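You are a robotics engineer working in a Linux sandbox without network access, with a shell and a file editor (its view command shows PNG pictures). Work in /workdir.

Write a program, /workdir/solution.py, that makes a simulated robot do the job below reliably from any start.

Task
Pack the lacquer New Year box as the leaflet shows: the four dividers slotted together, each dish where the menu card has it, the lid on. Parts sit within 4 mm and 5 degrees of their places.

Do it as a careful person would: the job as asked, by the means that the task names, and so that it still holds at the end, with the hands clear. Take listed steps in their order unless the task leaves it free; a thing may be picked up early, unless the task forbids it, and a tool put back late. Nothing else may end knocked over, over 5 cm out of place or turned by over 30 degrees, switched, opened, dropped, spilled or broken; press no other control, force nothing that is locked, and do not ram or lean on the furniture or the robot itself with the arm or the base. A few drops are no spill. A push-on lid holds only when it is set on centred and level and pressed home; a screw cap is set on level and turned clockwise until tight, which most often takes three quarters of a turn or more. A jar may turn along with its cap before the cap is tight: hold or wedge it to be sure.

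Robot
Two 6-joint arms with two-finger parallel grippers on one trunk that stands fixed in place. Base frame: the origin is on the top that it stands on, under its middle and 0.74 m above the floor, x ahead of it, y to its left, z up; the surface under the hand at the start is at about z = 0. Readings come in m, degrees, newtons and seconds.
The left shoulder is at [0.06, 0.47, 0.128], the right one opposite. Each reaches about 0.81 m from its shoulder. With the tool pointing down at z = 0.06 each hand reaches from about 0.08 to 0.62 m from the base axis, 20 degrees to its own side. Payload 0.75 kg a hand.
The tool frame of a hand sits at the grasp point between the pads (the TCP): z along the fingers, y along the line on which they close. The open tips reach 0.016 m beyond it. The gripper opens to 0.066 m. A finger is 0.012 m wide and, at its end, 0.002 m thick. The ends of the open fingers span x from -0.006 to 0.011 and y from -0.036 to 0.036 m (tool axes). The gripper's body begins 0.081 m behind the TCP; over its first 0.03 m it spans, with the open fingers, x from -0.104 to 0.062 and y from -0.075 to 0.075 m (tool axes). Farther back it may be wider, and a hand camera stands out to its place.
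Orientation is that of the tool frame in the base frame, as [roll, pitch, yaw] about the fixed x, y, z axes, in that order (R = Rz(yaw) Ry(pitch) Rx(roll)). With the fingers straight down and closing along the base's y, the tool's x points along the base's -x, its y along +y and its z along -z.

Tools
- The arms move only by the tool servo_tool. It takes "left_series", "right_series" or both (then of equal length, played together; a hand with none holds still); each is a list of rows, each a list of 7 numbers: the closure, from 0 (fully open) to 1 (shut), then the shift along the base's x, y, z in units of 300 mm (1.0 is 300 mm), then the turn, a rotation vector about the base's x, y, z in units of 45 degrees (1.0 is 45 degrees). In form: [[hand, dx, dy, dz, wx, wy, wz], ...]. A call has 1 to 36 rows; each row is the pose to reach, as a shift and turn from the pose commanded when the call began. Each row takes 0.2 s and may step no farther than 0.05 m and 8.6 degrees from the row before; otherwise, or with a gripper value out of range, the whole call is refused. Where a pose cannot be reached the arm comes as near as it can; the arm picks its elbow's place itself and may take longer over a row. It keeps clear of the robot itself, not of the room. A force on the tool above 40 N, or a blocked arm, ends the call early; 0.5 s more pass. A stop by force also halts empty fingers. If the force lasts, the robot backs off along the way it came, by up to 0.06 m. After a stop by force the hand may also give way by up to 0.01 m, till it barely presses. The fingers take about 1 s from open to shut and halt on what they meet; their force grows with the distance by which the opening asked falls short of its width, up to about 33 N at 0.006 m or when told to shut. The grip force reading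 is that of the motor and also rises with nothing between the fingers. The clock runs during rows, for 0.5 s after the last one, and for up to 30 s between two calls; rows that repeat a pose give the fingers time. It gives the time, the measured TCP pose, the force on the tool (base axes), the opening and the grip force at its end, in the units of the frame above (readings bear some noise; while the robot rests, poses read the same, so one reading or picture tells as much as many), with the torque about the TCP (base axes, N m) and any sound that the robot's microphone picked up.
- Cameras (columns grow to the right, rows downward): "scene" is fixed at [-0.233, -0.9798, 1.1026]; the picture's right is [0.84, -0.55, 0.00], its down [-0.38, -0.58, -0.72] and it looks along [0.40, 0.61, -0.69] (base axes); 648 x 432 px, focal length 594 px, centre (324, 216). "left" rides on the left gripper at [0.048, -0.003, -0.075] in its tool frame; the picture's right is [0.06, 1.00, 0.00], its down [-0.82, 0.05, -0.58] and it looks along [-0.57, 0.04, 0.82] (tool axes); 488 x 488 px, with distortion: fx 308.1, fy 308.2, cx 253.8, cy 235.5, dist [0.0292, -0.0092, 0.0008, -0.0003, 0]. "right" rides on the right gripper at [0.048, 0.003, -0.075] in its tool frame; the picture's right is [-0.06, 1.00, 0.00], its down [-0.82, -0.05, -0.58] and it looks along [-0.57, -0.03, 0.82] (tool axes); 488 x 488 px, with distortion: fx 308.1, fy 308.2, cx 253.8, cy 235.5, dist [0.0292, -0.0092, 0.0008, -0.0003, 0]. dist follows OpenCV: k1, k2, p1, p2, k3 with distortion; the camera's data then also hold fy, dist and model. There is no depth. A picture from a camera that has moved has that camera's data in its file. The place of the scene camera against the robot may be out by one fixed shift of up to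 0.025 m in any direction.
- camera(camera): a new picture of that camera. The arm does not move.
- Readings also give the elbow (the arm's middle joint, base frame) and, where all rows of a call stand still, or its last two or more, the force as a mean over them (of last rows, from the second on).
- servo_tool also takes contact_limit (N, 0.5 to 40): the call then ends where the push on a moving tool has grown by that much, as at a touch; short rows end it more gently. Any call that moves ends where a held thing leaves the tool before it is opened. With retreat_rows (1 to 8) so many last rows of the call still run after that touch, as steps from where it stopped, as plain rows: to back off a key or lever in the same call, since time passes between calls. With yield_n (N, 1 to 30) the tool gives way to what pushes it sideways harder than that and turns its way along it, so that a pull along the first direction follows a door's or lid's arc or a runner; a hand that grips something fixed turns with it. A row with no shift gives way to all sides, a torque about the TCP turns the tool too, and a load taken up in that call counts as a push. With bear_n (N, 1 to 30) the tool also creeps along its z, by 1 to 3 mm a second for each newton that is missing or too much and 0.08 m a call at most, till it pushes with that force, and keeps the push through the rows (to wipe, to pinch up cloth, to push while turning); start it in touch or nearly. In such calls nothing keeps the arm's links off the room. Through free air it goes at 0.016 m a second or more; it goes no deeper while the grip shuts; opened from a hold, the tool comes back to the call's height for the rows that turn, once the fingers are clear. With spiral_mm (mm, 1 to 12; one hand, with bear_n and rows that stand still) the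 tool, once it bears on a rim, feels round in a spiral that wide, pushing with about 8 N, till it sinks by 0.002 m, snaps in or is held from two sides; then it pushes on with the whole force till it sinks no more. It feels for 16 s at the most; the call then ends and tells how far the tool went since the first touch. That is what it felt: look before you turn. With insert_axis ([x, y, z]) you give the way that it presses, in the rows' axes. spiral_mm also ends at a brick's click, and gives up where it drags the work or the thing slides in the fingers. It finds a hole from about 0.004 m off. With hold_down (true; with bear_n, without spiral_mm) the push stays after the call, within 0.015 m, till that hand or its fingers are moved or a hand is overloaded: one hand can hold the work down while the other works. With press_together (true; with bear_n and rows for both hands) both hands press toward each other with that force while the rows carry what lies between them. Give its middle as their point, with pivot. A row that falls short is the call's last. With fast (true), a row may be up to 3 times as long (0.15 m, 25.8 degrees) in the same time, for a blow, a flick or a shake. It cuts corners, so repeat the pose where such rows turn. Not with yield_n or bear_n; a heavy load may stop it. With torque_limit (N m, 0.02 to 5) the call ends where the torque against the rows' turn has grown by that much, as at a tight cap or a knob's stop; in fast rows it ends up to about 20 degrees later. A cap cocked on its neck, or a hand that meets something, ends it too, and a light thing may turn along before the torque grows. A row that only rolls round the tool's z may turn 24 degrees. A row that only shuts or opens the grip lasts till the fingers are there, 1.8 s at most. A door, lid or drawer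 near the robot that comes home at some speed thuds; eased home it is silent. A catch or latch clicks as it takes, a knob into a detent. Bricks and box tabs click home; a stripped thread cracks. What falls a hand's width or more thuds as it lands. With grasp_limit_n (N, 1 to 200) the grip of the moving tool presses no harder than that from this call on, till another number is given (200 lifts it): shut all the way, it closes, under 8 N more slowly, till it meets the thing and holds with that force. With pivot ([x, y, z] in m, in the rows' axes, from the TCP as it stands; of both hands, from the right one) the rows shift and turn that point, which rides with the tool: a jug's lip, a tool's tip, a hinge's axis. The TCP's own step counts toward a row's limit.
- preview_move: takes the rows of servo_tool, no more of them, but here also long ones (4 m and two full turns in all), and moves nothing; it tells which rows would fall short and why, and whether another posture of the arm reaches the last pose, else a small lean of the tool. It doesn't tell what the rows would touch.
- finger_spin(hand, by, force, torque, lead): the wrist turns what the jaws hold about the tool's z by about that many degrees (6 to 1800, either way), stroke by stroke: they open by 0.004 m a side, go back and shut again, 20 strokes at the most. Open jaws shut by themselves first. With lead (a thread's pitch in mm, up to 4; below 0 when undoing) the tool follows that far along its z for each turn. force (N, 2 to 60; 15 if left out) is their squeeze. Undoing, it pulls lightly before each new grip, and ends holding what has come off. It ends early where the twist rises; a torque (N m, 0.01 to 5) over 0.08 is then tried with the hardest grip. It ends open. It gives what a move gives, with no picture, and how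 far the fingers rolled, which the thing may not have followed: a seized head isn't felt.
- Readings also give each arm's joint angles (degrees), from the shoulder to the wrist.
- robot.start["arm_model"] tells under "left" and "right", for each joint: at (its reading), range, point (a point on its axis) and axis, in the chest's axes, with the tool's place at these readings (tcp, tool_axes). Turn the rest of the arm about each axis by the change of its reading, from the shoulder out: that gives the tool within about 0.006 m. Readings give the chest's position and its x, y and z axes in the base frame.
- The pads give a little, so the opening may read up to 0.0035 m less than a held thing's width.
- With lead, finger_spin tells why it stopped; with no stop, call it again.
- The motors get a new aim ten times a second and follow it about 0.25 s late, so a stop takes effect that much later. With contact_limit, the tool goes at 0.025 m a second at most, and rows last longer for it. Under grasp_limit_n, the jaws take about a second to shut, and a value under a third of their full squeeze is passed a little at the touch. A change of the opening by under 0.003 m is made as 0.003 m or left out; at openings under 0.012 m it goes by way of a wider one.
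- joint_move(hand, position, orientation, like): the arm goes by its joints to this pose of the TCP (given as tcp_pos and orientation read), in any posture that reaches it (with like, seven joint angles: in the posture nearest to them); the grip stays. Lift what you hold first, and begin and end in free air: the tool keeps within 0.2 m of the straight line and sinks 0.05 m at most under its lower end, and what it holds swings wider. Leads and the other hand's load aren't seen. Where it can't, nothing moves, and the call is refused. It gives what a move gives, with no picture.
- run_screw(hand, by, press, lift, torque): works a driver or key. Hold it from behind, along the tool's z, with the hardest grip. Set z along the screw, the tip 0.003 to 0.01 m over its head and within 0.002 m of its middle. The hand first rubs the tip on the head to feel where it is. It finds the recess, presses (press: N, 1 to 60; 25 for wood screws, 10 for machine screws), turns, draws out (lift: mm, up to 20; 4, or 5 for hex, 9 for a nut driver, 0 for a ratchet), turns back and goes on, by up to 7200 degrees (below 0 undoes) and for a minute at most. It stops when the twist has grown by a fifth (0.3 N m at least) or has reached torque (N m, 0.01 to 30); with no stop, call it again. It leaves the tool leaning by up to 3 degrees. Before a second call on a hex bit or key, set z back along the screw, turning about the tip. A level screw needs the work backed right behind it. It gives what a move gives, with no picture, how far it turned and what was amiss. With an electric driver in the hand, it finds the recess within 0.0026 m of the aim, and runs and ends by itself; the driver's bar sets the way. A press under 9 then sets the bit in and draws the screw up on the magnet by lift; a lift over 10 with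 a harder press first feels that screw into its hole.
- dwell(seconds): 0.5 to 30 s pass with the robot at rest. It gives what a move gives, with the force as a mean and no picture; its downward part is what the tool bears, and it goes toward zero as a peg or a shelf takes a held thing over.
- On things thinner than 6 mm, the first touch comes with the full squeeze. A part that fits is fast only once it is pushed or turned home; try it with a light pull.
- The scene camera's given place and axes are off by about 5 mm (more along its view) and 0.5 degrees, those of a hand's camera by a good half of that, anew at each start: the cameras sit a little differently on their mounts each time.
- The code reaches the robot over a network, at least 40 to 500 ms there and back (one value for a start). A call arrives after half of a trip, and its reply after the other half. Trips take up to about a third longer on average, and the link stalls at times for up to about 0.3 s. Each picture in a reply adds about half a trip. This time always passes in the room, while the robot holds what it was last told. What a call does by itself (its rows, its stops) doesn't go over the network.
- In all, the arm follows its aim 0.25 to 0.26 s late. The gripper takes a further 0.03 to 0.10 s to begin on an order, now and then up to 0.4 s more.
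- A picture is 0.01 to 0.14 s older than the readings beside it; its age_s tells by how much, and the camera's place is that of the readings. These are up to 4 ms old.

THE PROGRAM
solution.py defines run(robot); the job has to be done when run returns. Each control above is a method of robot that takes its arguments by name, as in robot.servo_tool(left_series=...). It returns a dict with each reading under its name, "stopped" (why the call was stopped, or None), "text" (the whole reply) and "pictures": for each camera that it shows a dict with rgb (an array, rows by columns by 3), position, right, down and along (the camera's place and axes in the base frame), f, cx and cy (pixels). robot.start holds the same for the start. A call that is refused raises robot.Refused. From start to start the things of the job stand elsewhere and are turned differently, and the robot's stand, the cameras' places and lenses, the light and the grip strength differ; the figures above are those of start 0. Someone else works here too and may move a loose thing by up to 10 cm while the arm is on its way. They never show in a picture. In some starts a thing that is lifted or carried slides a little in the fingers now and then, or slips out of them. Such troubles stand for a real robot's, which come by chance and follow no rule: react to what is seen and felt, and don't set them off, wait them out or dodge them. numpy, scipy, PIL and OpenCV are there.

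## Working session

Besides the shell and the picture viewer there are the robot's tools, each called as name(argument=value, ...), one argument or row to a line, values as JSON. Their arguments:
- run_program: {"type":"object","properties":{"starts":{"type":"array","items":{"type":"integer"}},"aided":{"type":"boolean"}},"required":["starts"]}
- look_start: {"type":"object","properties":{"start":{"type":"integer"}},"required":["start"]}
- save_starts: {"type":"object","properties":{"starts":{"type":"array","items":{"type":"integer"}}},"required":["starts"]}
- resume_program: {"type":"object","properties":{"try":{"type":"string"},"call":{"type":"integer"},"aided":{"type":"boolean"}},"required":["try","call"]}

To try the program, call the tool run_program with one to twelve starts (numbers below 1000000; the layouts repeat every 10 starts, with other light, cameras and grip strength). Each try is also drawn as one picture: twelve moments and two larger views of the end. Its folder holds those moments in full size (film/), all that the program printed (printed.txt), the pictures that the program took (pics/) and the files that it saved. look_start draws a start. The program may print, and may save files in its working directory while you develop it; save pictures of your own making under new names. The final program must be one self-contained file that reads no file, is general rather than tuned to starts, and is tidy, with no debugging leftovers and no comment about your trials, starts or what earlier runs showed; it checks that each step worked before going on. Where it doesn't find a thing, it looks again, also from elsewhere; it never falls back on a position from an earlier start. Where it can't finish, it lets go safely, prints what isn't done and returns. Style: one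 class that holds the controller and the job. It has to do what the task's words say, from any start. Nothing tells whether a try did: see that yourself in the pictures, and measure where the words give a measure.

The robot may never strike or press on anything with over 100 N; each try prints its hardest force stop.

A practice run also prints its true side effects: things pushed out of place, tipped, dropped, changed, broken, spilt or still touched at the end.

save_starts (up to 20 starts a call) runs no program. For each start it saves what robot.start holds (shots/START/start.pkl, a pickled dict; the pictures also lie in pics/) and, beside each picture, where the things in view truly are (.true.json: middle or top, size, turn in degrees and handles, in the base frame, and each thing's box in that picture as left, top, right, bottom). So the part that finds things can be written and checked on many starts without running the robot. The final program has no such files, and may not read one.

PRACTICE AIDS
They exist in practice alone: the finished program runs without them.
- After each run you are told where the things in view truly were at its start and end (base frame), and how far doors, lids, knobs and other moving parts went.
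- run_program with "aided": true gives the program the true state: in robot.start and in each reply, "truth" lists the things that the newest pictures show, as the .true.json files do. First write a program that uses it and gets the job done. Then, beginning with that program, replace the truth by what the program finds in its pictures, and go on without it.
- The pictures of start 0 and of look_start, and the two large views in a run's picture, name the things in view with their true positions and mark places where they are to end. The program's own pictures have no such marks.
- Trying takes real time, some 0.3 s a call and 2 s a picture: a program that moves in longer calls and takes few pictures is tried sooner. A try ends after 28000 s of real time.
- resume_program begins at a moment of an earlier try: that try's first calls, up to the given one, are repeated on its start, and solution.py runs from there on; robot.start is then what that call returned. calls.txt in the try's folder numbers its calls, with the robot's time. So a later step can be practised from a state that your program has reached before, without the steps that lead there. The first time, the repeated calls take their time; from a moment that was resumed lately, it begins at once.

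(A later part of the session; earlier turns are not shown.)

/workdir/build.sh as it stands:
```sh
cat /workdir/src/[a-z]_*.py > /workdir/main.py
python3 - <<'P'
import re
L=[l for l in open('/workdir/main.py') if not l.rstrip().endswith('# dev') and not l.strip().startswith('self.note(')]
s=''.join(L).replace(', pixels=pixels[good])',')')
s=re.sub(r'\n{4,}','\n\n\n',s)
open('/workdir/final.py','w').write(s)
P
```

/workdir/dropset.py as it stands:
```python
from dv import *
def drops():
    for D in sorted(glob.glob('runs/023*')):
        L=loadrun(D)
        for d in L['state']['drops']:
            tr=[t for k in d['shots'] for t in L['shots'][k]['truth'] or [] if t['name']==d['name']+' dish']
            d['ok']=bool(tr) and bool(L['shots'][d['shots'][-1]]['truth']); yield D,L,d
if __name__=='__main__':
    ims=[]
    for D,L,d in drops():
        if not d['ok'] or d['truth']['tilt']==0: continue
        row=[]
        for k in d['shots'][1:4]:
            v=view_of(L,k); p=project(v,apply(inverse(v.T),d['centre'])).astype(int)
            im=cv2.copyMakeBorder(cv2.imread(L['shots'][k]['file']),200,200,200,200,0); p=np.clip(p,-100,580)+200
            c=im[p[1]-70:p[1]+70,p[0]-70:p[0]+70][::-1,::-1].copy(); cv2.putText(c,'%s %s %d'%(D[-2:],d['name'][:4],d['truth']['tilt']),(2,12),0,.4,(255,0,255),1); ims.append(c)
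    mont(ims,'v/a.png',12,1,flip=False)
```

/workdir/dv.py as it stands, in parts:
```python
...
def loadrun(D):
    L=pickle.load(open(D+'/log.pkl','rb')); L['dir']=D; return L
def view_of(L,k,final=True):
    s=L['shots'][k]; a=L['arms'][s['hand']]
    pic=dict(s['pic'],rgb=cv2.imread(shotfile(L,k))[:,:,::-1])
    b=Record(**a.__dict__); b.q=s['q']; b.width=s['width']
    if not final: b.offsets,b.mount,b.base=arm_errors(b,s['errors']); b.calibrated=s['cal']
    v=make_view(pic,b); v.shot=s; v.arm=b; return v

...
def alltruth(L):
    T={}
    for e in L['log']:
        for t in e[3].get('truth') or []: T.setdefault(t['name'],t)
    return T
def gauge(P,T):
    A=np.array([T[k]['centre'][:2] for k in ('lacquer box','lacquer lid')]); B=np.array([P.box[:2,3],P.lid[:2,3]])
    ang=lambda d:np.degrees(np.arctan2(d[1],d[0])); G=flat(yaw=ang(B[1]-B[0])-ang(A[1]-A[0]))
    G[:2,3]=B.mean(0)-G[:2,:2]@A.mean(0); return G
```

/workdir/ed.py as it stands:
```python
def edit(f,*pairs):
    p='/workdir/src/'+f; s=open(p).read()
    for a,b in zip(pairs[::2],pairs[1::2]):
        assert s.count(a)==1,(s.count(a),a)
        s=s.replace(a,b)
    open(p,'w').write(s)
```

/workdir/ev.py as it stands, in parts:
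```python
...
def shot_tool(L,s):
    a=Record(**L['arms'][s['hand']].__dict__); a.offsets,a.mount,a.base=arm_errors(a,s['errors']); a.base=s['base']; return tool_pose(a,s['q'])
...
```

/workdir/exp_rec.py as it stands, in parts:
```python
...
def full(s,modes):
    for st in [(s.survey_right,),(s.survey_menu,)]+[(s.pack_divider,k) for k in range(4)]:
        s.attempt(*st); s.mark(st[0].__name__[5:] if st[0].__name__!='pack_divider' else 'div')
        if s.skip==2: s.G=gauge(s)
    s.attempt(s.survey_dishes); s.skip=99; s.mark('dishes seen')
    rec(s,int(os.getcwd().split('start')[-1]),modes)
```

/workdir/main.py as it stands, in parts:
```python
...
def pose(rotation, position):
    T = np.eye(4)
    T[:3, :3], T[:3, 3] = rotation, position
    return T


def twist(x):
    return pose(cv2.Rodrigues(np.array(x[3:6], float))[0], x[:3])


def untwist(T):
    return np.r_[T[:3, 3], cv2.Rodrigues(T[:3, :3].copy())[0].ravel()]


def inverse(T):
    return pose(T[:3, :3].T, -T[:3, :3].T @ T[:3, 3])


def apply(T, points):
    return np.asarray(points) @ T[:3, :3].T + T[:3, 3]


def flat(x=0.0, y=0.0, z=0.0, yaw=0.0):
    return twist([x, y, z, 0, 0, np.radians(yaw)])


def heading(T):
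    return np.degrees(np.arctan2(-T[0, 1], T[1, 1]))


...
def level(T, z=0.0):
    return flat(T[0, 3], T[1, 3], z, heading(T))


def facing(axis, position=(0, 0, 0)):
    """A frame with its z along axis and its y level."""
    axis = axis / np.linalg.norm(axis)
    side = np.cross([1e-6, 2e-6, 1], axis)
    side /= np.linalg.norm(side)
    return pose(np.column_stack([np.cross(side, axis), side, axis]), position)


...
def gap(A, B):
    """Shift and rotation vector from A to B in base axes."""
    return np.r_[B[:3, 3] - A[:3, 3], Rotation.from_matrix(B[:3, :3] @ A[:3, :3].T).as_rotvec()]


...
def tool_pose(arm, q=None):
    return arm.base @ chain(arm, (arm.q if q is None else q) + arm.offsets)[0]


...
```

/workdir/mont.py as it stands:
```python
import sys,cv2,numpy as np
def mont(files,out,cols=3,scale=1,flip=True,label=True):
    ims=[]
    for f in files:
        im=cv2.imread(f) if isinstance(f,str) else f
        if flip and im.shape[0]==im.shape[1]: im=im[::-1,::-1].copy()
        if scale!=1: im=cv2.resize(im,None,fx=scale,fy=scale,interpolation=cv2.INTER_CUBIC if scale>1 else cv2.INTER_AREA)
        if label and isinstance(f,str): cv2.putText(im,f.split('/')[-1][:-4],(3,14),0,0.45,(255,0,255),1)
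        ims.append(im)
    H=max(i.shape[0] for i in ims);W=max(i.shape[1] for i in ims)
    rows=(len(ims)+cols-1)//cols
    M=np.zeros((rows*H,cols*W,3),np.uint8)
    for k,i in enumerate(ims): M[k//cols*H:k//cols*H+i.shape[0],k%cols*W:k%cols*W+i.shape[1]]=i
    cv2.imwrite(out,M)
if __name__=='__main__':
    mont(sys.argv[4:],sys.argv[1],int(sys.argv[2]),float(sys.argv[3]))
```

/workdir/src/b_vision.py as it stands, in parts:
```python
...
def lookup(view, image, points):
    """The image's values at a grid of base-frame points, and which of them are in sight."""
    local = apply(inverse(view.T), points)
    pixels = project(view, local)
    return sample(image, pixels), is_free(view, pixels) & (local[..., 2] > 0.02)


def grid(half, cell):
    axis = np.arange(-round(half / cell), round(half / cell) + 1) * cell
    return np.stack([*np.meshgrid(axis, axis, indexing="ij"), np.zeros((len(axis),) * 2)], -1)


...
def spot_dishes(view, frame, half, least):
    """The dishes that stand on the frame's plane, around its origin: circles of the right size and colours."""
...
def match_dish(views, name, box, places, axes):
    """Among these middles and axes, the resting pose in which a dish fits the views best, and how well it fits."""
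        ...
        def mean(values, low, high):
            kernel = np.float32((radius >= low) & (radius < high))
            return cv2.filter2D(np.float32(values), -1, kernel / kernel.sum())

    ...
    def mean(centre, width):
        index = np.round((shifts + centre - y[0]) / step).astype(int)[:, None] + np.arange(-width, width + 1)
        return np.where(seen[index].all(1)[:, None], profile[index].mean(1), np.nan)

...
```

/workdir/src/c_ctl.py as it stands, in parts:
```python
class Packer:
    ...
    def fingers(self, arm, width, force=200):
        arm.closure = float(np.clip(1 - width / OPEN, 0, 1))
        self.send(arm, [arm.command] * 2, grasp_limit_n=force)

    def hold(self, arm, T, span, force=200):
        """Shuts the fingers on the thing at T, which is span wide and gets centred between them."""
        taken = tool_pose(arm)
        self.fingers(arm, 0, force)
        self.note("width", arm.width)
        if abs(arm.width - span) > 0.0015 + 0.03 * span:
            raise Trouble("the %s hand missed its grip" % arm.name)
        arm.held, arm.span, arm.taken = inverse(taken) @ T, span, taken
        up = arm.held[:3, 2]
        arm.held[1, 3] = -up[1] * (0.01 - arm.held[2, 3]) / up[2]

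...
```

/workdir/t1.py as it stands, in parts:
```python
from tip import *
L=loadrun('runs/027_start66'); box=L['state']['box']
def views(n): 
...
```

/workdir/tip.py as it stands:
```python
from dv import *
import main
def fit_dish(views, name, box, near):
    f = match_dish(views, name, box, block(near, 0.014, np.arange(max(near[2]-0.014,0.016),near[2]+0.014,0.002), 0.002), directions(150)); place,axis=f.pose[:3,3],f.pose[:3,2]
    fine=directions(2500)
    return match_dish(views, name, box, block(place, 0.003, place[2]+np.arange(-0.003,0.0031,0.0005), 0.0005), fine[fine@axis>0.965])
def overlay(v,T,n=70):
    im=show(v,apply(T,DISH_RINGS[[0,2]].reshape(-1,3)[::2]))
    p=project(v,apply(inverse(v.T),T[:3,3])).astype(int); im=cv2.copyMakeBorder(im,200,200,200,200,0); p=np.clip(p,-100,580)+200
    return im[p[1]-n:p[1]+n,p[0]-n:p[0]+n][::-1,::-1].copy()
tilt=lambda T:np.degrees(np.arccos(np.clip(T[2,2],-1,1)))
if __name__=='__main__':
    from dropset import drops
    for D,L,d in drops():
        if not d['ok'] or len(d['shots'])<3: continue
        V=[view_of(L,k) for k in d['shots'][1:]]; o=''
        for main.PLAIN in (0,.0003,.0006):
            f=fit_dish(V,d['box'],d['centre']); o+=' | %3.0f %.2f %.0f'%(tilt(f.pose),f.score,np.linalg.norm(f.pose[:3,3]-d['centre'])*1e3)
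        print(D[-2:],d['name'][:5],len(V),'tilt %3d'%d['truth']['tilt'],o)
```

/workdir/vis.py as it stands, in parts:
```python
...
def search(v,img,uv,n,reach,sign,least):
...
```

```bash
cd /workdir; python3 an31.py runs/021_* | grep "lean\|float"; cat > an32.py <<'P'
from dv import *
import re
from ev import shot_tool
# where does the placing error come from: dish in hand (truth vs. believed) at the stages of each carry
for D in sys.argv[1:]:
    L=loadrun(D); T=alltruth(L); ck=pickle.load(open(D+'/ck_survey.pkl','rb'))[1]; G=gauge(Record(box=ck['box'],lid=ck['lid']),T)
    P=[re.match(r'(\d+) plan (.*) (left|right) \[(.*)\] \[(.*)\] (-?\d+) \((-?\d+), (.*)\) \((-?\d+), (.*)\)',l) for l in open(D+'/out.txt')]; P=[m for m in P if m]
    for m,m2 in zip(P,P[1:]+[None]):
        if m[3]!='right' or m[6]!='-25' or m[4]==m[5]: continue
        S=[s for s in L['shots'] if int(m[1])<s['n']<=(int(m2[1]) if m2 else 1e9) and s['hand']=='right']
        H=[i for i,s in enumerate(S) if s['held'] is not None]
        if len(H)!=2: continue
        held=S[H[0]]['held']; o=''
        for i in (H[0]-1,H[0],H[1],H[1]+1):
            s=S[i]; t=[t for t in s['truth'] or [] if t['name']==m[2]+' dish']
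            if not t: o+=' none'; continue
            tool=shot_tool(L,S[min(i,H[1])]); yaw=heading(tool); d=apply(G,t[0]['centre'])-apply(tool@held,[0,0,.019]); d=apply(flat(yaw=-yaw),d)*1e3
            o+=' | %5.1f %5.1f %5.1f t%d'%(*d,t[0]['tilt'])
        print(D[-2:],m[1],m[2][:4],m[7].rjust(4),m[9].rjust(4),o)
P
python3 an32.py runs/028_start7[1389]
```

```text
lean 0.0 7 mean [ 1.    0.15  0.38  0.13 -0.62] sd [0.54 0.48 0.52 0.32 0.88] resid sd [0.42 0.29]
lean 15.0 8 mean [ 0.25  0.02 -0.12  0.02  0.29] sd [0.71 0.43 0.49 0.34 0.51] resid sd [0.42 0.23]
lean -25.0 66 mean [0.15 0.12 0.43 0.03 0.41] sd [1.22 0.74 0.64 0.55 0.68] resid sd [1.04 0.41]
[1.12 1.62 2.13 2.26 3.93] [np.float64(0.2962962962962963), np.float64(0.12345679012345678), np.float64(0.024691358024691357)]
71 997 roe   88  -62  |   2.5  -0.9  -0.0 t0 |  -0.4  -0.1  -3.9 t0 |  -0.6  -0.5  -1.2 t0 |  -0.6  -0.5  -1.2 t0
71 1075 lotu   73   28  |   2.1  -0.9   0.0 t0 |  -0.4  -0.5  -1.7 t1 |   0.3   0.0  -0.1 t0 |   0.3   0.0  -0.1 t0
71 1155 kelp   73   28  |   2.3  -0.7  -0.0 t0 |   0.3  -0.5  -1.3 t0 |   0.9  -0.1  -0.5 t0 |   0.9  -0.1  -0.5 t0
71 1198 omel   58  -62  |   0.8   0.5   0.0 t0 |  -2.3  -0.1  -1.0 t1 |  -2.4  -0.7  -0.4 t0 |  -1.9   0.2  -0.4 t0
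71 1411 fish   73   28  |   1.5  -0.3   0.0 t0 |   0.4   0.2  -1.2 t0 |   0.8  -0.3  -0.4 t0 |   0.8  -0.3  -0.4 t0
71 1573 ches   73  118  |   1.5   0.0  -0.0 t0 |  -1.9  -0.1  -1.4 t0 |  -2.0   0.5  -0.8 t0 |  -1.1  -0.0  -0.8 t0
73 322 roe   85  -35  |   1.0  -1.1   0.0 t0 |   0.1   0.1  -1.2 t1 |   0.2  -0.1  -0.0 t0 |   0.2  -0.1  -0.0 t0
73 426 lotu   85   55  |   0.5  -2.3   0.0 t0 |   1.1  -0.5  -0.0 t0 |   1.2  -1.0   0.3 t0 |   1.2  -1.0   0.3 t0
73 507 kelp   55   55  |   1.5  -1.1  -0.0 t0 |  -2.8  -1.0  -1.7 t1 |  -1.8  -0.5  -1.3 t0 |  -1.8  -0.5  -1.3 t0
73 589 omel   70  -35  |   1.3  -2.3   0.0 t0 |  -0.2   0.5  -1.8 t1 |  -0.2   0.1   1.6 t0 |  -0.2   0.1   1.6 t0
73 708 fish   70   55  |   1.6  -0.5  -0.0 t0 |  -0.6  -1.7  -1.5 t0 |  -1.0  -0.9  -0.6 t0 |  -1.0  -0.9  -0.6 t0
73 785 pea   70 -125  |   1.5  -1.2   0.0 t0 |  -1.9   0.3  -1.0 t0 |  -2.0   0.5  -0.4 t0 |  -2.0   0.5  -0.4 t0
73 832 ches   85  145  |   1.9  -1.7  -0.0 t0 |   0.1  -0.4  -1.9 t0 |  -0.7  -1.1   0.7 t0 |  -0.7  -1.1   0.7 t0
78 277 roe   65  -55  |   3.2  -1.3  -0.0 t0 |   0.9  -1.0  -9.4 t2 |   0.3  -0.8  -6.0 t0 |   0.8   0.1  -6.0 t0
78 356 lotu   65   35  |   1.7  -0.1   0.0 t0 |  -0.3   0.3  -2.3 t0 |  -0.2   0.6  -1.1 t0 |   0.6   0.0  -1.1 t0
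78 435 kelp   50   35  |   1.2  -1.1  -0.0 t0 |   1.9  -0.3  -1.7 t0 |   1.0  -0.2  -0.8 t0 |   2.4   0.1  -0.8 t0
78 511 kelp   65   35  |   1.5  -0.8   0.0 t0 |   0.1  -0.8  -1.2 t0 |   0.4  -0.4  -0.4 t0 |   0.4  -0.4  -0.4 t0
78 579 omel   65  -55  |   2.4  -0.6  -0.0 t0 |   3.4  -0.4  -2.2 t1 |   2.7  -0.0  -0.3 t0 |   2.7  -0.0  -0.3 t0
78 784 fish   81   36  |   1.2   0.1   0.0 t0 |   0.9   0.0  -1.6 t0 |   0.4  -0.7  -0.8 t0 |   0.4  -0.7  -0.8 t0
78 900 ches   81  126  |   3.4  -0.4  -0.0 t0 |   2.5   0.1  -3.4 t0 |   1.8  -0.1  -0.5 t0 |   1.8  -0.1  -0.5 t0
78 982 bean   51  126  |   1.0  -0.6  -0.0 t0 |  -2.1  -0.3  -2.9 t1 |  -1.8  -0.4  -0.8 t0 |  -1.8  -0.4  -0.8 t0
79 390 roe   76  -59  |   1.9  -0.2  -0.0 t0 |  -0.6  -0.6  -1.8 t1 |  -0.8  -0.9  -1.3 t0 |  -0.8  -0.9  -1.3 t0
79 536 lotu   76   31  |   1.2   0.4  -0.0 t0 |  -1.0   0.2  -1.7 t0 |  -1.7  -0.5  -1.0 t0 |  -1.7  -0.5  -1.0 t0
79 619 kelp   76   31  |   1.0  -0.8   0.0 t0 |   2.7  -0.0   2.7 t1 |   2.8  -0.4   2.3 t1 |   3.3   0.4   2.3 t0
79 701 kelp   76   31  |   1.2   1.1  -0.0 t0 |   1.5  -0.2  -0.4 t0 |   2.0  -0.6   0.3 t0 |   2.5   0.2   0.3 t0
79 790 kelp   76   31  |   1.7   0.6  -0.0 t0 |  -0.7  -0.0  -1.2 t0 |  -0.8   0.2  -0.7 t0 |  -0.8   0.2  -0.7 t0
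79 835 omel   76  -59  |   1.4   1.0  -0.0 t0 |   1.0  -0.8  -1.2 t1 |   0.5  -0.6  -0.3 t0 |   0.5  -0.6  -0.3 t0
79 1072 fish   76   31  |   0.9   1.7  -0.0 t0 |   0.8  -0.4  -0.1 t0 |   1.3   0.1   0.7 t0 |   1.3   0.1   0.7 t0
79 1303 ches   76  121  |   1.3   0.3  -0.0 t0 |   1.4   0.3   0.3 t0 |   1.5   0.1   0.7 t0 |   1.5   0.1   0.7 t0
79 1346 bean   76  121  |   0.8   0.1   0.0 t0 |   0.1   0.1  -0.7 t1 |   0.3  -0.4   0.5 t0 |   0.3  -0.4   0.5 t0
```

```bash
cd /workdir; cat > an33.py <<'P'
from dv import *
import re
from ev import shot_tool
R=[]
for D in sys.argv[1:]:
    L=loadrun(D); T=alltruth(L); ck=pickle.load(open(D+'/ck_survey.pkl','rb'))[1]; G=gauge(Record(box=ck['box'],lid=ck['lid']),T)
    P=[re.match(r'(\d+) plan (.*) (left|right) \[(.*)\] \[(.*)\] (-?\d+) \((-?\d+), (.*)\) \((-?\d+), (.*)\)',l) for l in open(D+'/out.txt')]; P=[m for m in P if m]
    log={n:(k,kw,o) for n,k,kw,o in L['log']}
    for m,m2 in zip(P,P[1:]+[None]):
        if m[3]!='right' or m[6]!='-25' or m[4]==m[5]: continue
        K=[k for k,s in enumerate(L['shots']) if int(m[1])<s['n']<=(int(m2[1]) if m2 else 1e9) and s['hand']=='right']; S=[L['shots'][k] for k in K]
        H=[i for i,s in enumerate(S) if s['held'] is not None]
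        if len(H)!=2: continue
        held=S[H[0]]['held']; n=S[H[0]-1]['n']; s=S[H[1]]; t=[t for t in s['truth'] or [] if t['name']==m[2]+' dish']
        if not t: continue
        tool=shot_tool(L,s); d=apply(flat(yaw=-heading(tool)),apply(G,t[0]['centre'])-apply(tool@held,[0,0,.019]))*1e3
        a,b,c=(np.array(log[j][2]['right_tcp_pos'])*1e3 for j in (n-1,n,n+1)); Y=flat(yaw=-int(m[7]))
        # the dish as seen in the hand above the cell
        v=view_of(L,K[H[0]]); v.T=v.T; tool0=shot_tool(L,S[H[0]]); F=spot_dishes(v,level(v.tool@held,(v.tool@held)[2,3]),0.012,0.3)
        f=max(F,key=lambda f:f.score,default=None); e=apply(flat(yaw=-heading(tool0)),f.pose[:3,3]-(v.tool@held)[:3,3])*1e3 if f else np.full(3,np.nan)
        R.append([int(D[-2:]),n,*d,*apply(Y,b-a),*apply(Y,c-b),e[0],e[1],f.score if f else 0])
R=np.array(R); print(R[:40].round(1)); ok=np.isfinite(R).all(1)&(abs(R[:,4])<3); R=R[ok]
print(len(ok),len(R),'sd',R[:,2:].std(0),'corr with dx',np.corrcoef(R[:,2:].T)[0]); print('after closing',(R[:,2]+R[:,8]).std(),'after look',(R[:,2]-R[:,11]).mean(),(R[:,2]-R[:,11]).std())
P
python3 an33.py runs/028_start7*
```

```text
Traceback (most recent call last):
  File "/workdir/an33.py", line 17, in <module>
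    a,b,c=(np.array(log[j][2]['right_tcp_pos'])*1e3 for j in (n-1,n,n+1)); Y=flat(yaw=-int(m[7]))
    ^^^^^
  File "/workdir/an33.py", line 17, in <genexpr>
    a,b,c=(np.array(log[j][2]['right_tcp_pos'])*1e3 for j in (n-1,n,n+1)); Y=flat(yaw=-int(m[7]))
                    ~~~~~~~~~^^^^^^^^^^^^^^^^^
KeyError: 'right_tcp_pos'
```

```bash
cd /workdir; sed -i 's/for j in (n-1,n,n+1))/for j in (n-1,n-1,n+1))/' an33.py; python3 an33.py runs/028_start7* | cut -c1-110
```

```text
[[  70.   275.     0.2    0.1   -1.1    0.     0.     0.     1.5   -2.     0.9    nan    nan    0. ]
 [  70.   352.    -0.9    0.    -0.7    0.     0.     0.     1.7   -0.     0.7   -2.4   -3.6    0.5]
 [  70.   393.    -1.9   -0.3   -0.4    0.     0.     0.     2.8    0.5    0.2    nan    nan    0. ]
 [  70.   468.    -2.2   -0.1   -0.4    0.     0.     0.     2.9   -0.1    1.1   -4.1   -2.7    0.4]
 [  70.   620.    -0.4   -0.8   -0.3    0.     0.     0.     1.5   -0.5    0.4   -1.3   -0.8    0.4]
 [  70.   801.    -0.8   -0.    -0.4    0.     0.     0.     2.1   -0.7    0.6   -1.6   -0.7    0.5]
 [  70.   897.    -2.    -0.5   -0.7    0.     0.     0.     2.7    0.2    1.1    nan    nan    0. ]
 [  71.  1005.    -0.6   -0.5   -1.2    0.     0.     0.     2.3    0.5    0.9    nan    nan    0. ]
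 [  71.  1085.     0.3    0.    -0.1    0.     0.     0.     2.    -1.6    0.5   -0.7   -2.     0.5]
 [  71.  1163.     0.9   -0.1   -0.5    0.     0.     0.     1.2   -0.7    0.3   -0.7   -0.2    0.5]
 [  71.  1206.    -2.4   -0.7   -0.4    0.     0.     0.     3.1   -0.5    0.5    nan    nan    0. ]
 [  71.  1419.     0.8   -0.3   -0.4    0.     0.     0.     2.6   -0.6    0.7    nan    nan    0. ]
 [  71.  1581.    -2.     0.5   -0.8    0.     0.     0.     3.1    1.2    0.8    nan    nan    0. ]
 [  72.   290.    -1.5   -0.4   -0.2    0.     0.     0.     2.3    0.9    0.8    nan    nan    0. ]
 [  72.   366.    -0.5    0.1   -0.8    0.     0.     0.     1.1    0.5    0.8   -1.5   -2.5    0.5]
 [  72.   439.    -1.2   -0.2   -1.4    0.     0.     0.     1.9   -0.3    0.9    nan    nan    0. ]
 [  72.   481.     1.1   -0.8   -0.4    0.     0.     0.     0.4    0.    -0.3   -0.1   -0.3    0.4]
 [  72.   602.     1.2   -0.2   -0.9    0.     0.     0.    -0.2    0.2    0.3   -0.2   -0.3    0.5]
 [  72.   759.    -0.7    0.2   -0.5    0.     0.     0.     1.3    0.7    0.    -0.9   -0.2    0.5]
 [  72.   823.    -2.     0.5   -0.8    0.     0.     0.     2.2    0.6    0.6    nan    nan    0. ]
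 [  73.   333.     0.2   -0.1   -0.     0.     0.     0.    -0.4    0.6    0.9   -1.4    1.3    0.5]
 [  73.   436.     1.2   -1.     0.3    0.     0.     0.    -0.2   -0.    -0.7    1.    -2.     0.5]
 [  73.   517.    -1.8   -0.5   -1.3    0.     0.     0.     2.9    0.8    1.2    nan    nan    0. ]
 [  73.   597.    -0.2    0.1    1.6    0.     0.     0.     1.5    1.3    0.2   -1.1    0.7    0.4]
 [  73.   716.    -1.    -0.9   -0.6    0.     0.     0.     1.7   -0.     0.4   -2.4    0.4    0.4]
 [  73.   793.    -2.     0.5   -0.4    0.     0.     0.     2.     1.4    0.3    nan    nan    0. ]
 [  73.   841.    -0.7   -1.1    0.7    0.     0.     0.     1.1   -0.6    0.4   -1.     0.8    0.5]
 [  74.   318.    -0.4   -0.2   -0.4    0.     0.     0.     2.     1.     0.6    nan    nan    0. ]
 [  74.   397.    -0.3   -0.1   -0.5    0.     0.     0.     1.7   -0.7    0.4   -0.8   -2.9    0.4]
 [  74.   485.    -1.8    0.3   -1.     0.     0.     0.     2.2   -0.2    0.8    nan    nan    0. ]
 [  74.   528.    -1.3   -0.2    0.1    0.     0.     0.     2.     0.6    0.8   -1.8   -1.5    0.4]
 [  74.   677.     0.8   -0.2   -0.2    0.     0.     0.     1.6   -0.7    0.6    0.3    0.4    0.5]
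 [  74.   876.    -1.2   -0.3   -0.6    0.     0.     0.     2.    -0.3    0.7   -2.7    0.1    0.5]
 [  74.   936.    -0.8   -0.1   -1.1    0.     0.     0.     2.3    1.     1.2    nan    nan    0. ]
 [  75.   319.    -0.9   -0.7    1.     0.     0.     0.     2.    -0.6    0.2    nan    nan    0. ]
 [  75.   367.    -2.5   -0.3   -0.     0.     0.     0.     1.7   -0.1    1.    -2.4   -3.4    0.4]
 [  75.   445.    -1.    -0.5   -1.1    0.     0.     0.     1.9   -0.7    0.8    nan    nan    0. ]
 [  75.   492.     1.5    0.2   -0.6    0.     0.     0.    -0.5   -0.8    0.4    0.2   -2.2    0.4]
 [  75.   609.     2.3    0.1    1.3    0.     0.     0.    -1.1    1.6   -1.9    3.6   -0.8    0.5]
 [  75.   790.    -0.4   -0.4    0.2    0.     0.     0.     1.7    0.6    0.5   -0.7   -0.2    0.5]]
71 47 sd [1.29 0.39 0.7  0.   0.   0.   1.08 0.62 0.79 2.07 1.17 0.04] corr with dx [ 1.    0.04  0.26   nan  
after closing 0.8336881988468535 after look 0.41488147121950164 1.2833670605207954
numpy/lib/_function_base_impl.py:3065: RuntimeWarning: invalid value encountered in divide
  c /= stddev[:, None]
numpy/lib/_function_base_impl.py:3066: RuntimeWarning: invalid value encountered in divide
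  c /= stddev[None, :]
```

```bash
cd /workdir; cat > an34.py <<'P'
from dv import *
np.set_printoptions(precision=2,suppress=True,linewidth=200)
def tcp(o,h): return pose(Rotation.from_euler('xyz',o[h+'_orientation'],degrees=True).as_matrix(),o[h+'_tcp_pos'])
def cam(p): return pose(np.column_stack([p['right'],p['down'],p['along']]),p['position'])
for D in sys.argv[1:]:
    L=loadrun(D); log={n:(k,kw,o) for n,k,kw,o in L['log']}; R=[]
    for s in L['shots']:
        if s['hand']!='right' or log[s['n']-1][0]!='servo_tool': continue
        n=s['n']; M=inverse(tcp(log[n-1][2],'right'))@cam(s['pic']); nxt=log.get(n+1)
        close=nxt and nxt[0]=='servo_tool' and nxt[1].get('grasp_limit_n')==8
        R.append((n,close,M,tcp(log[n-1][2],'right'),cam(s['pic']),tcp(nxt[2],'right') if close else None,s['pic'].get('age_s'),(nxt[2]['time']-log[n-1][2]['time']) if close else 0))
    M0=twist(np.median([untwist(r[2]) for r in R],0)); print(D,list(L['shots'][5]['pic']),L['shots'][5]['pic']['position'],L['shots'][5]['pic']['right'],list(log[L['shots'][5]['n']][2]))
    E=np.array([gap(r[3],r[4]@inverse(M0)) for r in R])*U; print('creep to picture: percentiles',np.percentile(np.linalg.norm(E[:,:3],axis=1),[50,75,90,99]))
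    for r,e in zip(R,E):
        if r[1]: print(r[0],e,gap(r[3],r[5])*U,r[6],round(r[7],1))
P
grep -n "^U=" dv.py spy.py; python3 an34.py runs/028_start71 runs/028_start75 | cut -c1-260
```

```text
dv.py:40:U=np.r_[[1e3]*3,[57.3]*3]
spy.py:5:U=np.r_[[1e3]*3,[57.3]*3]
runs/028_start71 ['position', 'right', 'down', 'along', 'f', 'cx', 'cy', 'fy', 'dist', 'model', 'age_s'] [ 0.39 -0.46  0.32] [ 0.02  1.   -0.05] ['stopped', 'text', 'taken', 'truth']
creep to picture: percentiles [0.55 0.74 0.88 1.1 ]
310 [-0.53 -0.47 -0.14  0.01  0.05  0.02] [ 1.7   2.4   0.9   0.69 -0.14  0.1 ] 0.041 3.2
960 [-0.61 -0.3   0.42  0.01  0.08  0.  ] [ 0.9   1.3   0.1   0.18 -0.13 -0.24] 0.031 3.2
1005 [-0.38 -0.47  0.13  0.01  0.06  0.04] [-0.4   2.3   0.9   0.49  0.12 -0.26] 0.049 3.1
1085 [-0.34 -0.34  0.23  0.04  0.05 -0.05] [ 2.1   1.4   0.5   0.14 -0.31 -0.52] 0.045 3.0
1163 [-0.23 -0.5   0.22  0.05  0.09  0.03] [ 1.    1.    0.3   0.16 -0.22  0.12] 0.041 3.1
1206 [-0.27 -0.34 -0.11  0.06  0.1   0.08] [ 2.1   2.4   0.5   0.62 -0.32  0.5 ] 0.019 3.1
1248 [-0.   -0.16 -0.5  -0.04  0.07  0.02] [-1.   -0.4  -2.   -0.16  0.26  0.  ] 0.044 2.5
1315 [-0.4   0.   -0.23  0.01  0.07  0.05] [-0.2 -0.1 -1.5 -0.  -0.  -0.2] 0.017 3.3
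1378 [-0.16 -0.58  0.37  0.02  0.09 -0.01] [ 1.2   0.8   1.6   0.32 -0.14 -0.26] 0.024 2.7
1419 [-0.1  -0.33 -0.08  0.05  0.09  0.  ] [1.3  2.3  0.7  0.53 0.08 0.18] 0.028 3.1
1499 [-0.02 -0.31  0.06 -0.03  0.02 -0.  ] [ 0.5   1.1   0.4   0.39 -0.19 -0.19] 0.024 3.2
1581 [-0.69 -0.44 -0.12  0.04  0.11  0.03] [-0.2   3.3   0.8   0.94  0.09  0.12] 0.047 3.1
1628 [-0.62 -0.31 -0.24  0.02  0.03 -0.02] [ 0.4   0.4   0.2   0.05 -0.13 -0.24] 0.043 3.3
runs/028_start75 ['position', 'right', 'down', 'along', 'f', 'cx', 'cy', 'fy', 'dist', 'model', 'age_s'] [ 0.39 -0.46  0.32] [ 0.05  1.   -0.07] ['stopped', 'text', 'taken', 'truth']
creep to picture: percentiles [0.45 0.63 0.9  1.07]
319 [-0.09 -0.17  0.08  0.01  0.06  0.02] [ 1.3   1.6   0.2   0.37  0.16 -0.27] 0.05 3.2
367 [-0.22 -0.19  0.17  0.04  0.02  0.02] [ 0.7   1.5   1.    0.44 -0.25  0.56] 0.029 3.0
445 [ 0.22 -0.18 -0.2  -0.01  0.07 -0.02] [1.4  1.5  0.8  0.12 0.05 0.34] 0.046 3.2
492 [-0.19 -0.31  0.04 -0.02  0.   -0.02] [ 0.7  -0.6   0.4   0.01  0.09 -0.16] 0.035 3.1
564 [ 0.08  0.04 -0.17 -0.    0.01 -0.03] [ 0.1  -0.4  -4.3  -0.22 -0.02 -0.  ] 0.054 2.9
609 [-0.28 -0.1   0.22 -0.04  0.08  0.03] [-1.7  -0.9  -1.9  -0.47  0.48  0.32] 0.024 3.1
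644 [-0.35 -0.1  -0.01 -0.    0.    0.14] [ 1.    2.   -0.7   0.2  -0.24  0.06] 0.054 2.7
713 [-0.67  0.68  0.16  0.06  0.02  0.01] [-0.2  -0.4  -0.5   0.14  0.02  0.13] 0.054 3.1
790 [-0.46  0.88 -0.04  0.16  0.15 -0.03] [0.1  1.8  0.5  0.12 0.05 0.14] 0.027 3.0
851 [-0.29 -0.14  0.12  0.05  0.02 -0.03] [-0.6  -0.8   0.5  -0.19  0.1  -0.06] 0.031 2.8
```

```bash
cd /workdir; cat > an35.py <<'P'
from dv import *
import re
R=[]
for D in sys.argv[1:]:
    L=loadrun(D); box=L['state']['box']; cur=None; low=None; log={n:(k,kw,o) for n,k,kw,o in L['log']}
    for l in open(D+'/out.txt'):
        m=re.match(r'(\d+) plan (.*) (left|right) \[(.*)\] \[(.*)\] (-?\d+) \((-?\d+), (.*)\) \((-?\d+), (.*)\)',l)
        if m: cur=m; low=None; continue
        if cur and ' width ' in l:
            n=int(l.split()[0]); h=cur[3]; c=apply(flat(yaw=-int(cur[7])),(np.array(log[n][2][h+'_tcp_pos'])-log[n-2][2][h+'_tcp_pos'])*1e3)
        if cur and ' lower ' in l: low=np.array(re.search(r'\[(.*)\]',l)[1].split(),float); hh=float(l.split()[2])
        if cur and low is not None and ' see ' in l and '[' in l:
            e=np.array(re.search(r'\[(.*)\]',l)[1].split(),float); t=np.array(cur[5].split(),float); src=np.array(cur[4].split(),float)
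            inbox=abs(apply(inverse(box),[*t,0])[:2]).max()<.1; close=np.linalg.norm(t-src)<.025; yaw=int(cur[7] if close else cur[9])
            eh=apply(flat(yaw=(heading(box) if inbox else 0)-yaw),[*e,0])[:2]; lh=apply(flat(yaw=-yaw),[*-low[:2],0])[:2]
            R.append([int(D[-2:]),int(cur[6]),inbox+close+3*(h=='left'),*(eh-lh),*c,*lh]); cur=None
R=np.array(R)
for key in sorted({tuple(r) for r in R[:,1:3]}):
    r=R[(R[:,1:3]==key).all(1)&(abs(R[:,3])<5)]
    if len(r)>4:
        print(np.array(key),len(r),'resid',r[:,3:5].mean(0),r[:,3:5].std(0),'creep',r[:,5:8].mean(0),r[:,5:8].std(0),'low',r[:,8:].mean(0),r[:,8:].std(0))
        for k in (0,1):
            A=np.c_[np.ones(len(r)),r[:,5+k]]; x=np.linalg.lstsq(A,r[:,3+k],rcond=None)[0]; print('      fit','xy'[k],x,round((r[:,3+k]-A@x).std(),2))
P
python3 an35.py runs/028_*; echo; python3 an35.py runs/021_*
```

```text
[-25.   1.] 90 resid [-0.81 -0.03] [1.5  0.38] creep [1.22 0.12 0.18] [1.18 0.68 0.91] low [ 0.29 -0.08] [0.71 0.55]
      fit x [ 0.31 -0.91] 1.04
      fit y [-0.04  0.08] 0.38
[0. 1.] 9 resid [0.65 0.01] [0.58 0.31] creep [-0.5   0.24 -1.79] [0.83 0.49 1.83] low [ 0.74 -0.06] [1.02 0.48]
      fit x [ 0.37 -0.56] 0.35
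      fit y [ 0.04 -0.1 ] 0.31
[0. 3.] 45 resid [-0.27  0.02] [0.93 0.42] creep [-0.23  0.04 -0.99] [0.76 0.53 1.27] low [ 0.26 -0.06] [0.59 0.43]
      fit x [-0.48 -0.89] 0.64
      fit y [0.02 0.15] 0.41
[15.  1.] 22 resid [ 0.24 -0.05] [0.67 0.47] creep [-0.2   0.23 -0.35] [0.82 0.59 1.33] low [0.03 0.12] [0.74 0.61]
      fit x [ 0.12 -0.61] 0.45
      fit y [-0.03 -0.07] 0.47

[-25.   1.] 66 resid [-0.28  0.09] [1.04 0.41] creep [ 0.99 -0.01  0.24] [1.02 0.61 0.65] low [0.43 0.03] [0.64 0.55]
      fit x [ 0.51 -0.81] 0.64
      fit y [ 0.09 -0.01] 0.41
[0. 1.] 7 resid [0.62 0.02] [0.42 0.29] creep [-0.14  0.29 -0.96] [0.54 0.46 0.91] low [0.38 0.13] [0.52 0.32]
      fit x [ 0.53 -0.66] 0.23
      fit y [ 0.1  -0.31] 0.25
[0. 3.] 40 resid [-0.24 -0.05] [0.77 0.42] creep [-0.4  -0.12 -1.02] [0.52 0.55 1.05] low [ 0.15 -0.  ] [0.74 0.41]
      fit x [-0.36 -0.31] 0.75
      fit y [-0.05  0.03] 0.42
[15.  1.] 8 resid [ 0.37 -0.01] [0.42 0.22] creep [-0.14  0.13  0.  ] [0.43 0.46 0.47] low [-0.12  0.02] [0.49 0.33]
      fit x [ 0.29 -0.6 ] 0.33
      fit y [-0.04  0.26] 0.19
```

```bash
cd /workdir; cat > an36.py <<'P'
from dv import *
from ev import shot_tool
R=[]
for D in sys.argv[1:]:
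    L=loadrun(D); T=alltruth(L); ck=pickle.load(open(D+'/ck_survey.pkl','rb'))[1]; G=gauge(Record(box=ck['box'],lid=ck['lid']),T); log={n:(k,kw,o) for n,k,kw,o in L['log']}
    for l in open(D+'/out.txt'):
        if ' width ' not in l: continue
        n=int(l.split()[0]); w=float(l.split()[2])
        if w>.04 or 'right_series' not in log[n][1]: continue
        p=max(j for j in range(n-3,n) if log[j][0]=='servo_tool'); o=log[n][2]; c=apply(flat(yaw=180-o['right_orientation'][2]),(np.array(o['right_tcp_pos'])-log[p][2]['right_tcp_pos'])*1e3)
        S=[s for s in L['shots'] if s['n']>n][:3]; S=[s for s in S if s['held'] is not None]
        if len(S)<2: continue
        s=S[1]; tool=shot_tool(L,s); H=apply(tool@s['held'],[0,0,.018 if w>.02 else .012])
        d=min((apply(G,t['centre'])-H for t in s['truth'] or [] if ('lid' if w>.02 else 'divider') in t['name'] and 'rack' not in t['name']),key=np.linalg.norm,default=None)
        if d is not None and np.linalg.norm(d)<.01: R.append([w>.02,*apply(flat(yaw=-heading(tool)),d)*1e3,*c])
R=np.array(R)
for k in (0,1):
    r=R[R[:,0]==k]; print(k,len(r),r[:,1:].mean(0),r[:,1:].std(0))
    for j in (0,2):
        A=np.c_[np.ones(len(r)),r[:,4+j]]; x=np.linalg.lstsq(A,r[:,1+j],rcond=None)[0]; print('   fit','xyz'[j],x,round((r[:,1+j]-A@x).std(),2))
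P
python3 an36.py runs/028_* runs/021_*
```

```text
0 80 [-0.17 -0.1   0.03 -0.01 -0.03 -0.04] [0.56 0.5  0.76 0.34 0.48 0.59]
   fit x [-0.18 -0.73] 0.5
   fit z [ 0.  -0.8] 0.59
1 18 [ 0.3  -0.24  0.38 -0.42  0.06 -0.93] [0.83 0.39 2.07 0.44 0.43 0.62]
   fit x [-0.32 -1.5 ] 0.51
   fit z [-1.65 -2.17] 1.56
```

```bash
cd /workdir; python3 - <<'P'
from ed import edit
edit('c_ctl.py','''        taken = tool_pose(arm)
        self.fingers(arm, 0, force)
''','''        self.fingers(arm, 0, force)
''','''        arm.held, arm.span, arm.taken = inverse(taken) @ T, span, taken
''','''        arm.held, arm.span, arm.taken = inverse(tool_pose(arm)) @ T, span, tool_pose(arm)
''')
P
sh build.sh; cat > t2.py <<'P'
from tip import *
import re
def cases():
    for D in ('runs/026_start66','runs/027_start66','runs/028_start71'):
        L=loadrun(D); seen=[]
        for l in open(D+'/out.txt'):
            m=re.match(r'(\d+) examine (.*) (\d) (0\.\d+) \[(.*)\] \[(.*)\]',l)
            if m and int(m[3])>0:
                p=np.array(m[5].split(),float)/1e3
                if any(np.linalg.norm(p-q)<.006 for q in seen): continue
                seen.append(p); K=[i for i,s in enumerate(L['shots']) if s['n']<=int(m[1])][-int(m[3]):]
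                yield D,L,m[2],K,p,np.array(m[6].split(),float),float(m[4])
if __name__=='__main__':
    ims=[]
    for D,L,name,K,p,a,sc in cases():
        if sc>.57 and p[1]<.45:
            row=[overlay(view_of(L,k),facing(a,p),55) for k in K]; row+=[row[0]*0]*(4-len(row)); cv2.putText(row[0],'%s %.2f'%(name[:4],sc),(2,12),0,.45,(255,0,255),1); ims+=row
    mont(ims,'v/a.png',8,1.3,flip=False)
P
python3 t2.py
```

```text
(no output)
```

View /workdir/v/a.png

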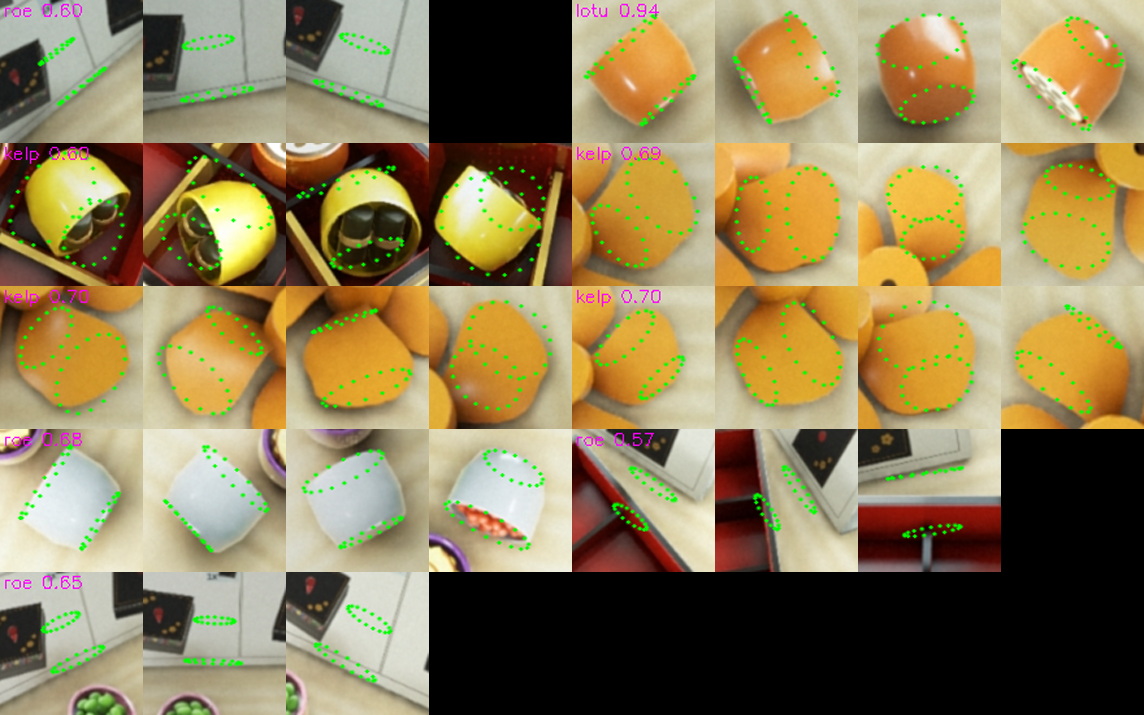

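```bash
cd /workdir; cat > t3.py <<'P'
from tip import *
from t2 import cases
from dropset import drops
def inner_colour(view,T):
    eye=view.T[:3,3]; fr=facing(T[:3,3]-eye,T[:3,3]); im,seen=lookup(view,np.log(view.rgb+30),apply(fr,grid(.012,.001))); return np.exp(np.median(im.reshape(-1,3),0))-30
def edges(views,name,box,T):
    g=main.glaze; main.glaze=lambda im,n:0*im[...,0]
    r=[match_dish([v],name,box,T[None,:3,3],T[None,:3,2]).score*1.5 for v in views]; main.glaze=g; return np.array(r)
def all_cases():
    for D,L,d in drops():
        if d['ok'] and len(d['shots'])>2: yield True,D,[view_of(L,k) for k in d['shots'][1:]],d['name'],d['box'],d['centre']
    for D,L,name,K,p,a,sc in cases():
        if sc>.45:
            true=sc>.9 or (name=='roe' and abs(p[0]-.197)<.003) or (name=='kelp' and abs(p[1]+.2215)<.003)
            if true and name=='kelp': p=np.array([.3946,-.2209,.029])
            yield true,D,[view_of(L,k) for k in K],name,L['state']['box'],p
if __name__=='__main__':
    C=[]
    for true,D,V,name,box,p in all_cases():
        f=fit_dish(V,name,box,p); C.append((true,D,V,name,box,f.pose)); e=edges(V,name,box,f.pose)
        print(int(true),D[-2:],name[:4],'%.2f'%f.score,'tilt %3.0f'%tilt(f.pose),'edges %.2f'%e.mean(),np.sort(e),np.median([inner_colour(v,f.pose) for v in V],0).round())
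    pickle.dump(C,open('/tmp/cases.pkl','wb'))
P
timeout 570 python3 t3.py
```

```text
1 61 roe 0.77 tilt 176 edges 0.52 [0.39 0.52 0.56 0.63] [233. 220. 208.]
1 61 lotu 0.79 tilt 173 edges 0.58 [0.52 0.54 0.61 0.65] [255. 189.  83.]
1 61 kelp 0.85 tilt  90 edges 0.59 [0.5  0.52 0.66 0.67] [255. 235. 118.]
1 61 ches 0.95 tilt  89 edges 0.78 [0.59 0.82 0.85 0.85] [112. 149. 218.]
1 61 bean 0.99 tilt  91 edges 0.83 [0.68 0.79 0.93 0.94] [236. 245. 247.]
1 62 lotu 0.89 tilt  89 edges 0.69 [0.6  0.67 0.7  0.76] [238. 184. 112.]
1 62 praw 0.74 tilt  71 edges 0.75 [0.7  0.79] [103. 149. 140.]
1 62 pea 0.76 tilt  76 edges 0.63 [0.59 0.64 0.66] [237. 198. 213.]
1 62 ches 0.86 tilt  89 edges 0.64 [0.42 0.67 0.69 0.79] [ 91. 123. 192.]
1 62 bean 0.77 tilt  92 edges 0.74 [0.72 0.75] [221. 228. 230.]
1 63 roe 0.72 tilt 176 edges 0.58 [0.42 0.6  0.64 0.67] [187. 193. 194.]
1 63 lotu 0.86 tilt 176 edges 0.81 [0.74 0.79 0.83 0.86] [217. 198. 178.]
1 63 ches 0.79 tilt   2 edges 0.82 [0.77 0.81 0.84 0.85] [230. 187.  55.]
1 63 bean 0.78 tilt 162 edges 0.61 [0.61 0.62] [214. 207. 201.]
1 65 roe 0.76 tilt 177 edges 0.61 [0.56 0.6  0.61 0.66] [199. 209. 206.]
1 66 kelp 0.76 tilt 178 edges 0.66 [0.61 0.68 0.71] [252. 249. 202.]
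1 67 praw 0.98 tilt 176 edges 0.76 [0.72 0.76 0.76 0.8 ] [ 71. 211. 215.]
1 67 ches 0.98 tilt  92 edges 0.82 [0.73 0.81 0.86 0.89] [ 83. 117. 198.]
1 67 bean 0.96 tilt  89 edges 0.77 [0.62 0.72 0.84 0.89] [235. 230. 228.]
0 66 roe 0.60 tilt 112 edges 0.42 [0.34 0.44 0.49] [182. 190. 180.]
0 66 roe 0.53 tilt  66 edges 0.26 [-0.04  0.34  0.36  0.39] [147. 142. 116.]
1 66 lotu 0.92 tilt  87 edges 0.71 [0.65 0.66 0.75 0.77] [226. 156.  66.]
1 66 kelp 0.86 tilt  74 edges 0.78 [0.71 0.75 0.82 0.84] [230. 227. 125.]
0 66 kelp 0.66 tilt 108 edges 0.44 [0.29 0.43 0.51 0.54] [223. 160.  53.]
0 66 kelp 0.64 tilt  69 edges 0.44 [0.4  0.42 0.44 0.49] [219. 154.  45.]
0 66 kelp 0.63 tilt 172 edges 0.43 [0.32 0.4  0.44 0.54] [212. 158.  47.]
0 66 kelp 0.62 tilt  67 edges 0.39 [0.25 0.33 0.45 0.52] [224. 165.  52.]
0 66 kelp 0.62 tilt  66 edges 0.41 [0.31 0.37 0.45 0.51] [219. 155.  48.]
0 66 kelp 0.63 tilt  70 edges 0.43 [0.35 0.42 0.44 0.51] [206. 153.  48.]
1 71 roe 0.68 tilt  89 edges 0.60 [0.55 0.59 0.61 0.62] [212. 222. 224.]
0 71 roe 0.50 tilt  66 edges 0.27 [0.18 0.26 0.27 0.37] [83. 84. 80.]
0 71 roe 0.57 tilt  60 edges 0.27 [0.24 0.27 0.29] [187. 179. 146.]
0 71 roe 0.64 tilt 118 edges 0.41 [0.38 0.4  0.46] [198. 197. 185.]
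0 71 roe 0.51 tilt  66 edges 0.26 [0.2  0.29 0.31] [184. 186. 175.]
0 71 roe 0.57 tilt  71 edges 0.26 [0.24 0.24 0.29 0.3 ] [232. 224. 189.]
0 71 roe 0.54 tilt  74 edges 0.31 [0.22 0.23 0.4  0.4 ] [230. 222. 180.]
0 71 roe 0.48 tilt  66 edges 0.39 [0.39] [194. 195. 180.]
0 71 roe 0.54 tilt  76 edges 0.30 [0.22 0.3  0.37] [167. 168. 148.]
0 71 roe 0.50 tilt  51 edges 0.20 [0.03 0.22 0.25 0.3 ] [222. 215. 181.]
0 71 roe 0.48 tilt  83 edges 0.21 [0.01 0.27 0.27 0.3 ] [228. 221. 186.]
0 71 roe 0.50 tilt  41 edges 0.17 [0.08 0.25] [214. 205. 170.]
0 71 roe 0.50 tilt  51 edges 0.20 [0.02 0.2  0.25 0.32] [226. 218. 182.]
```

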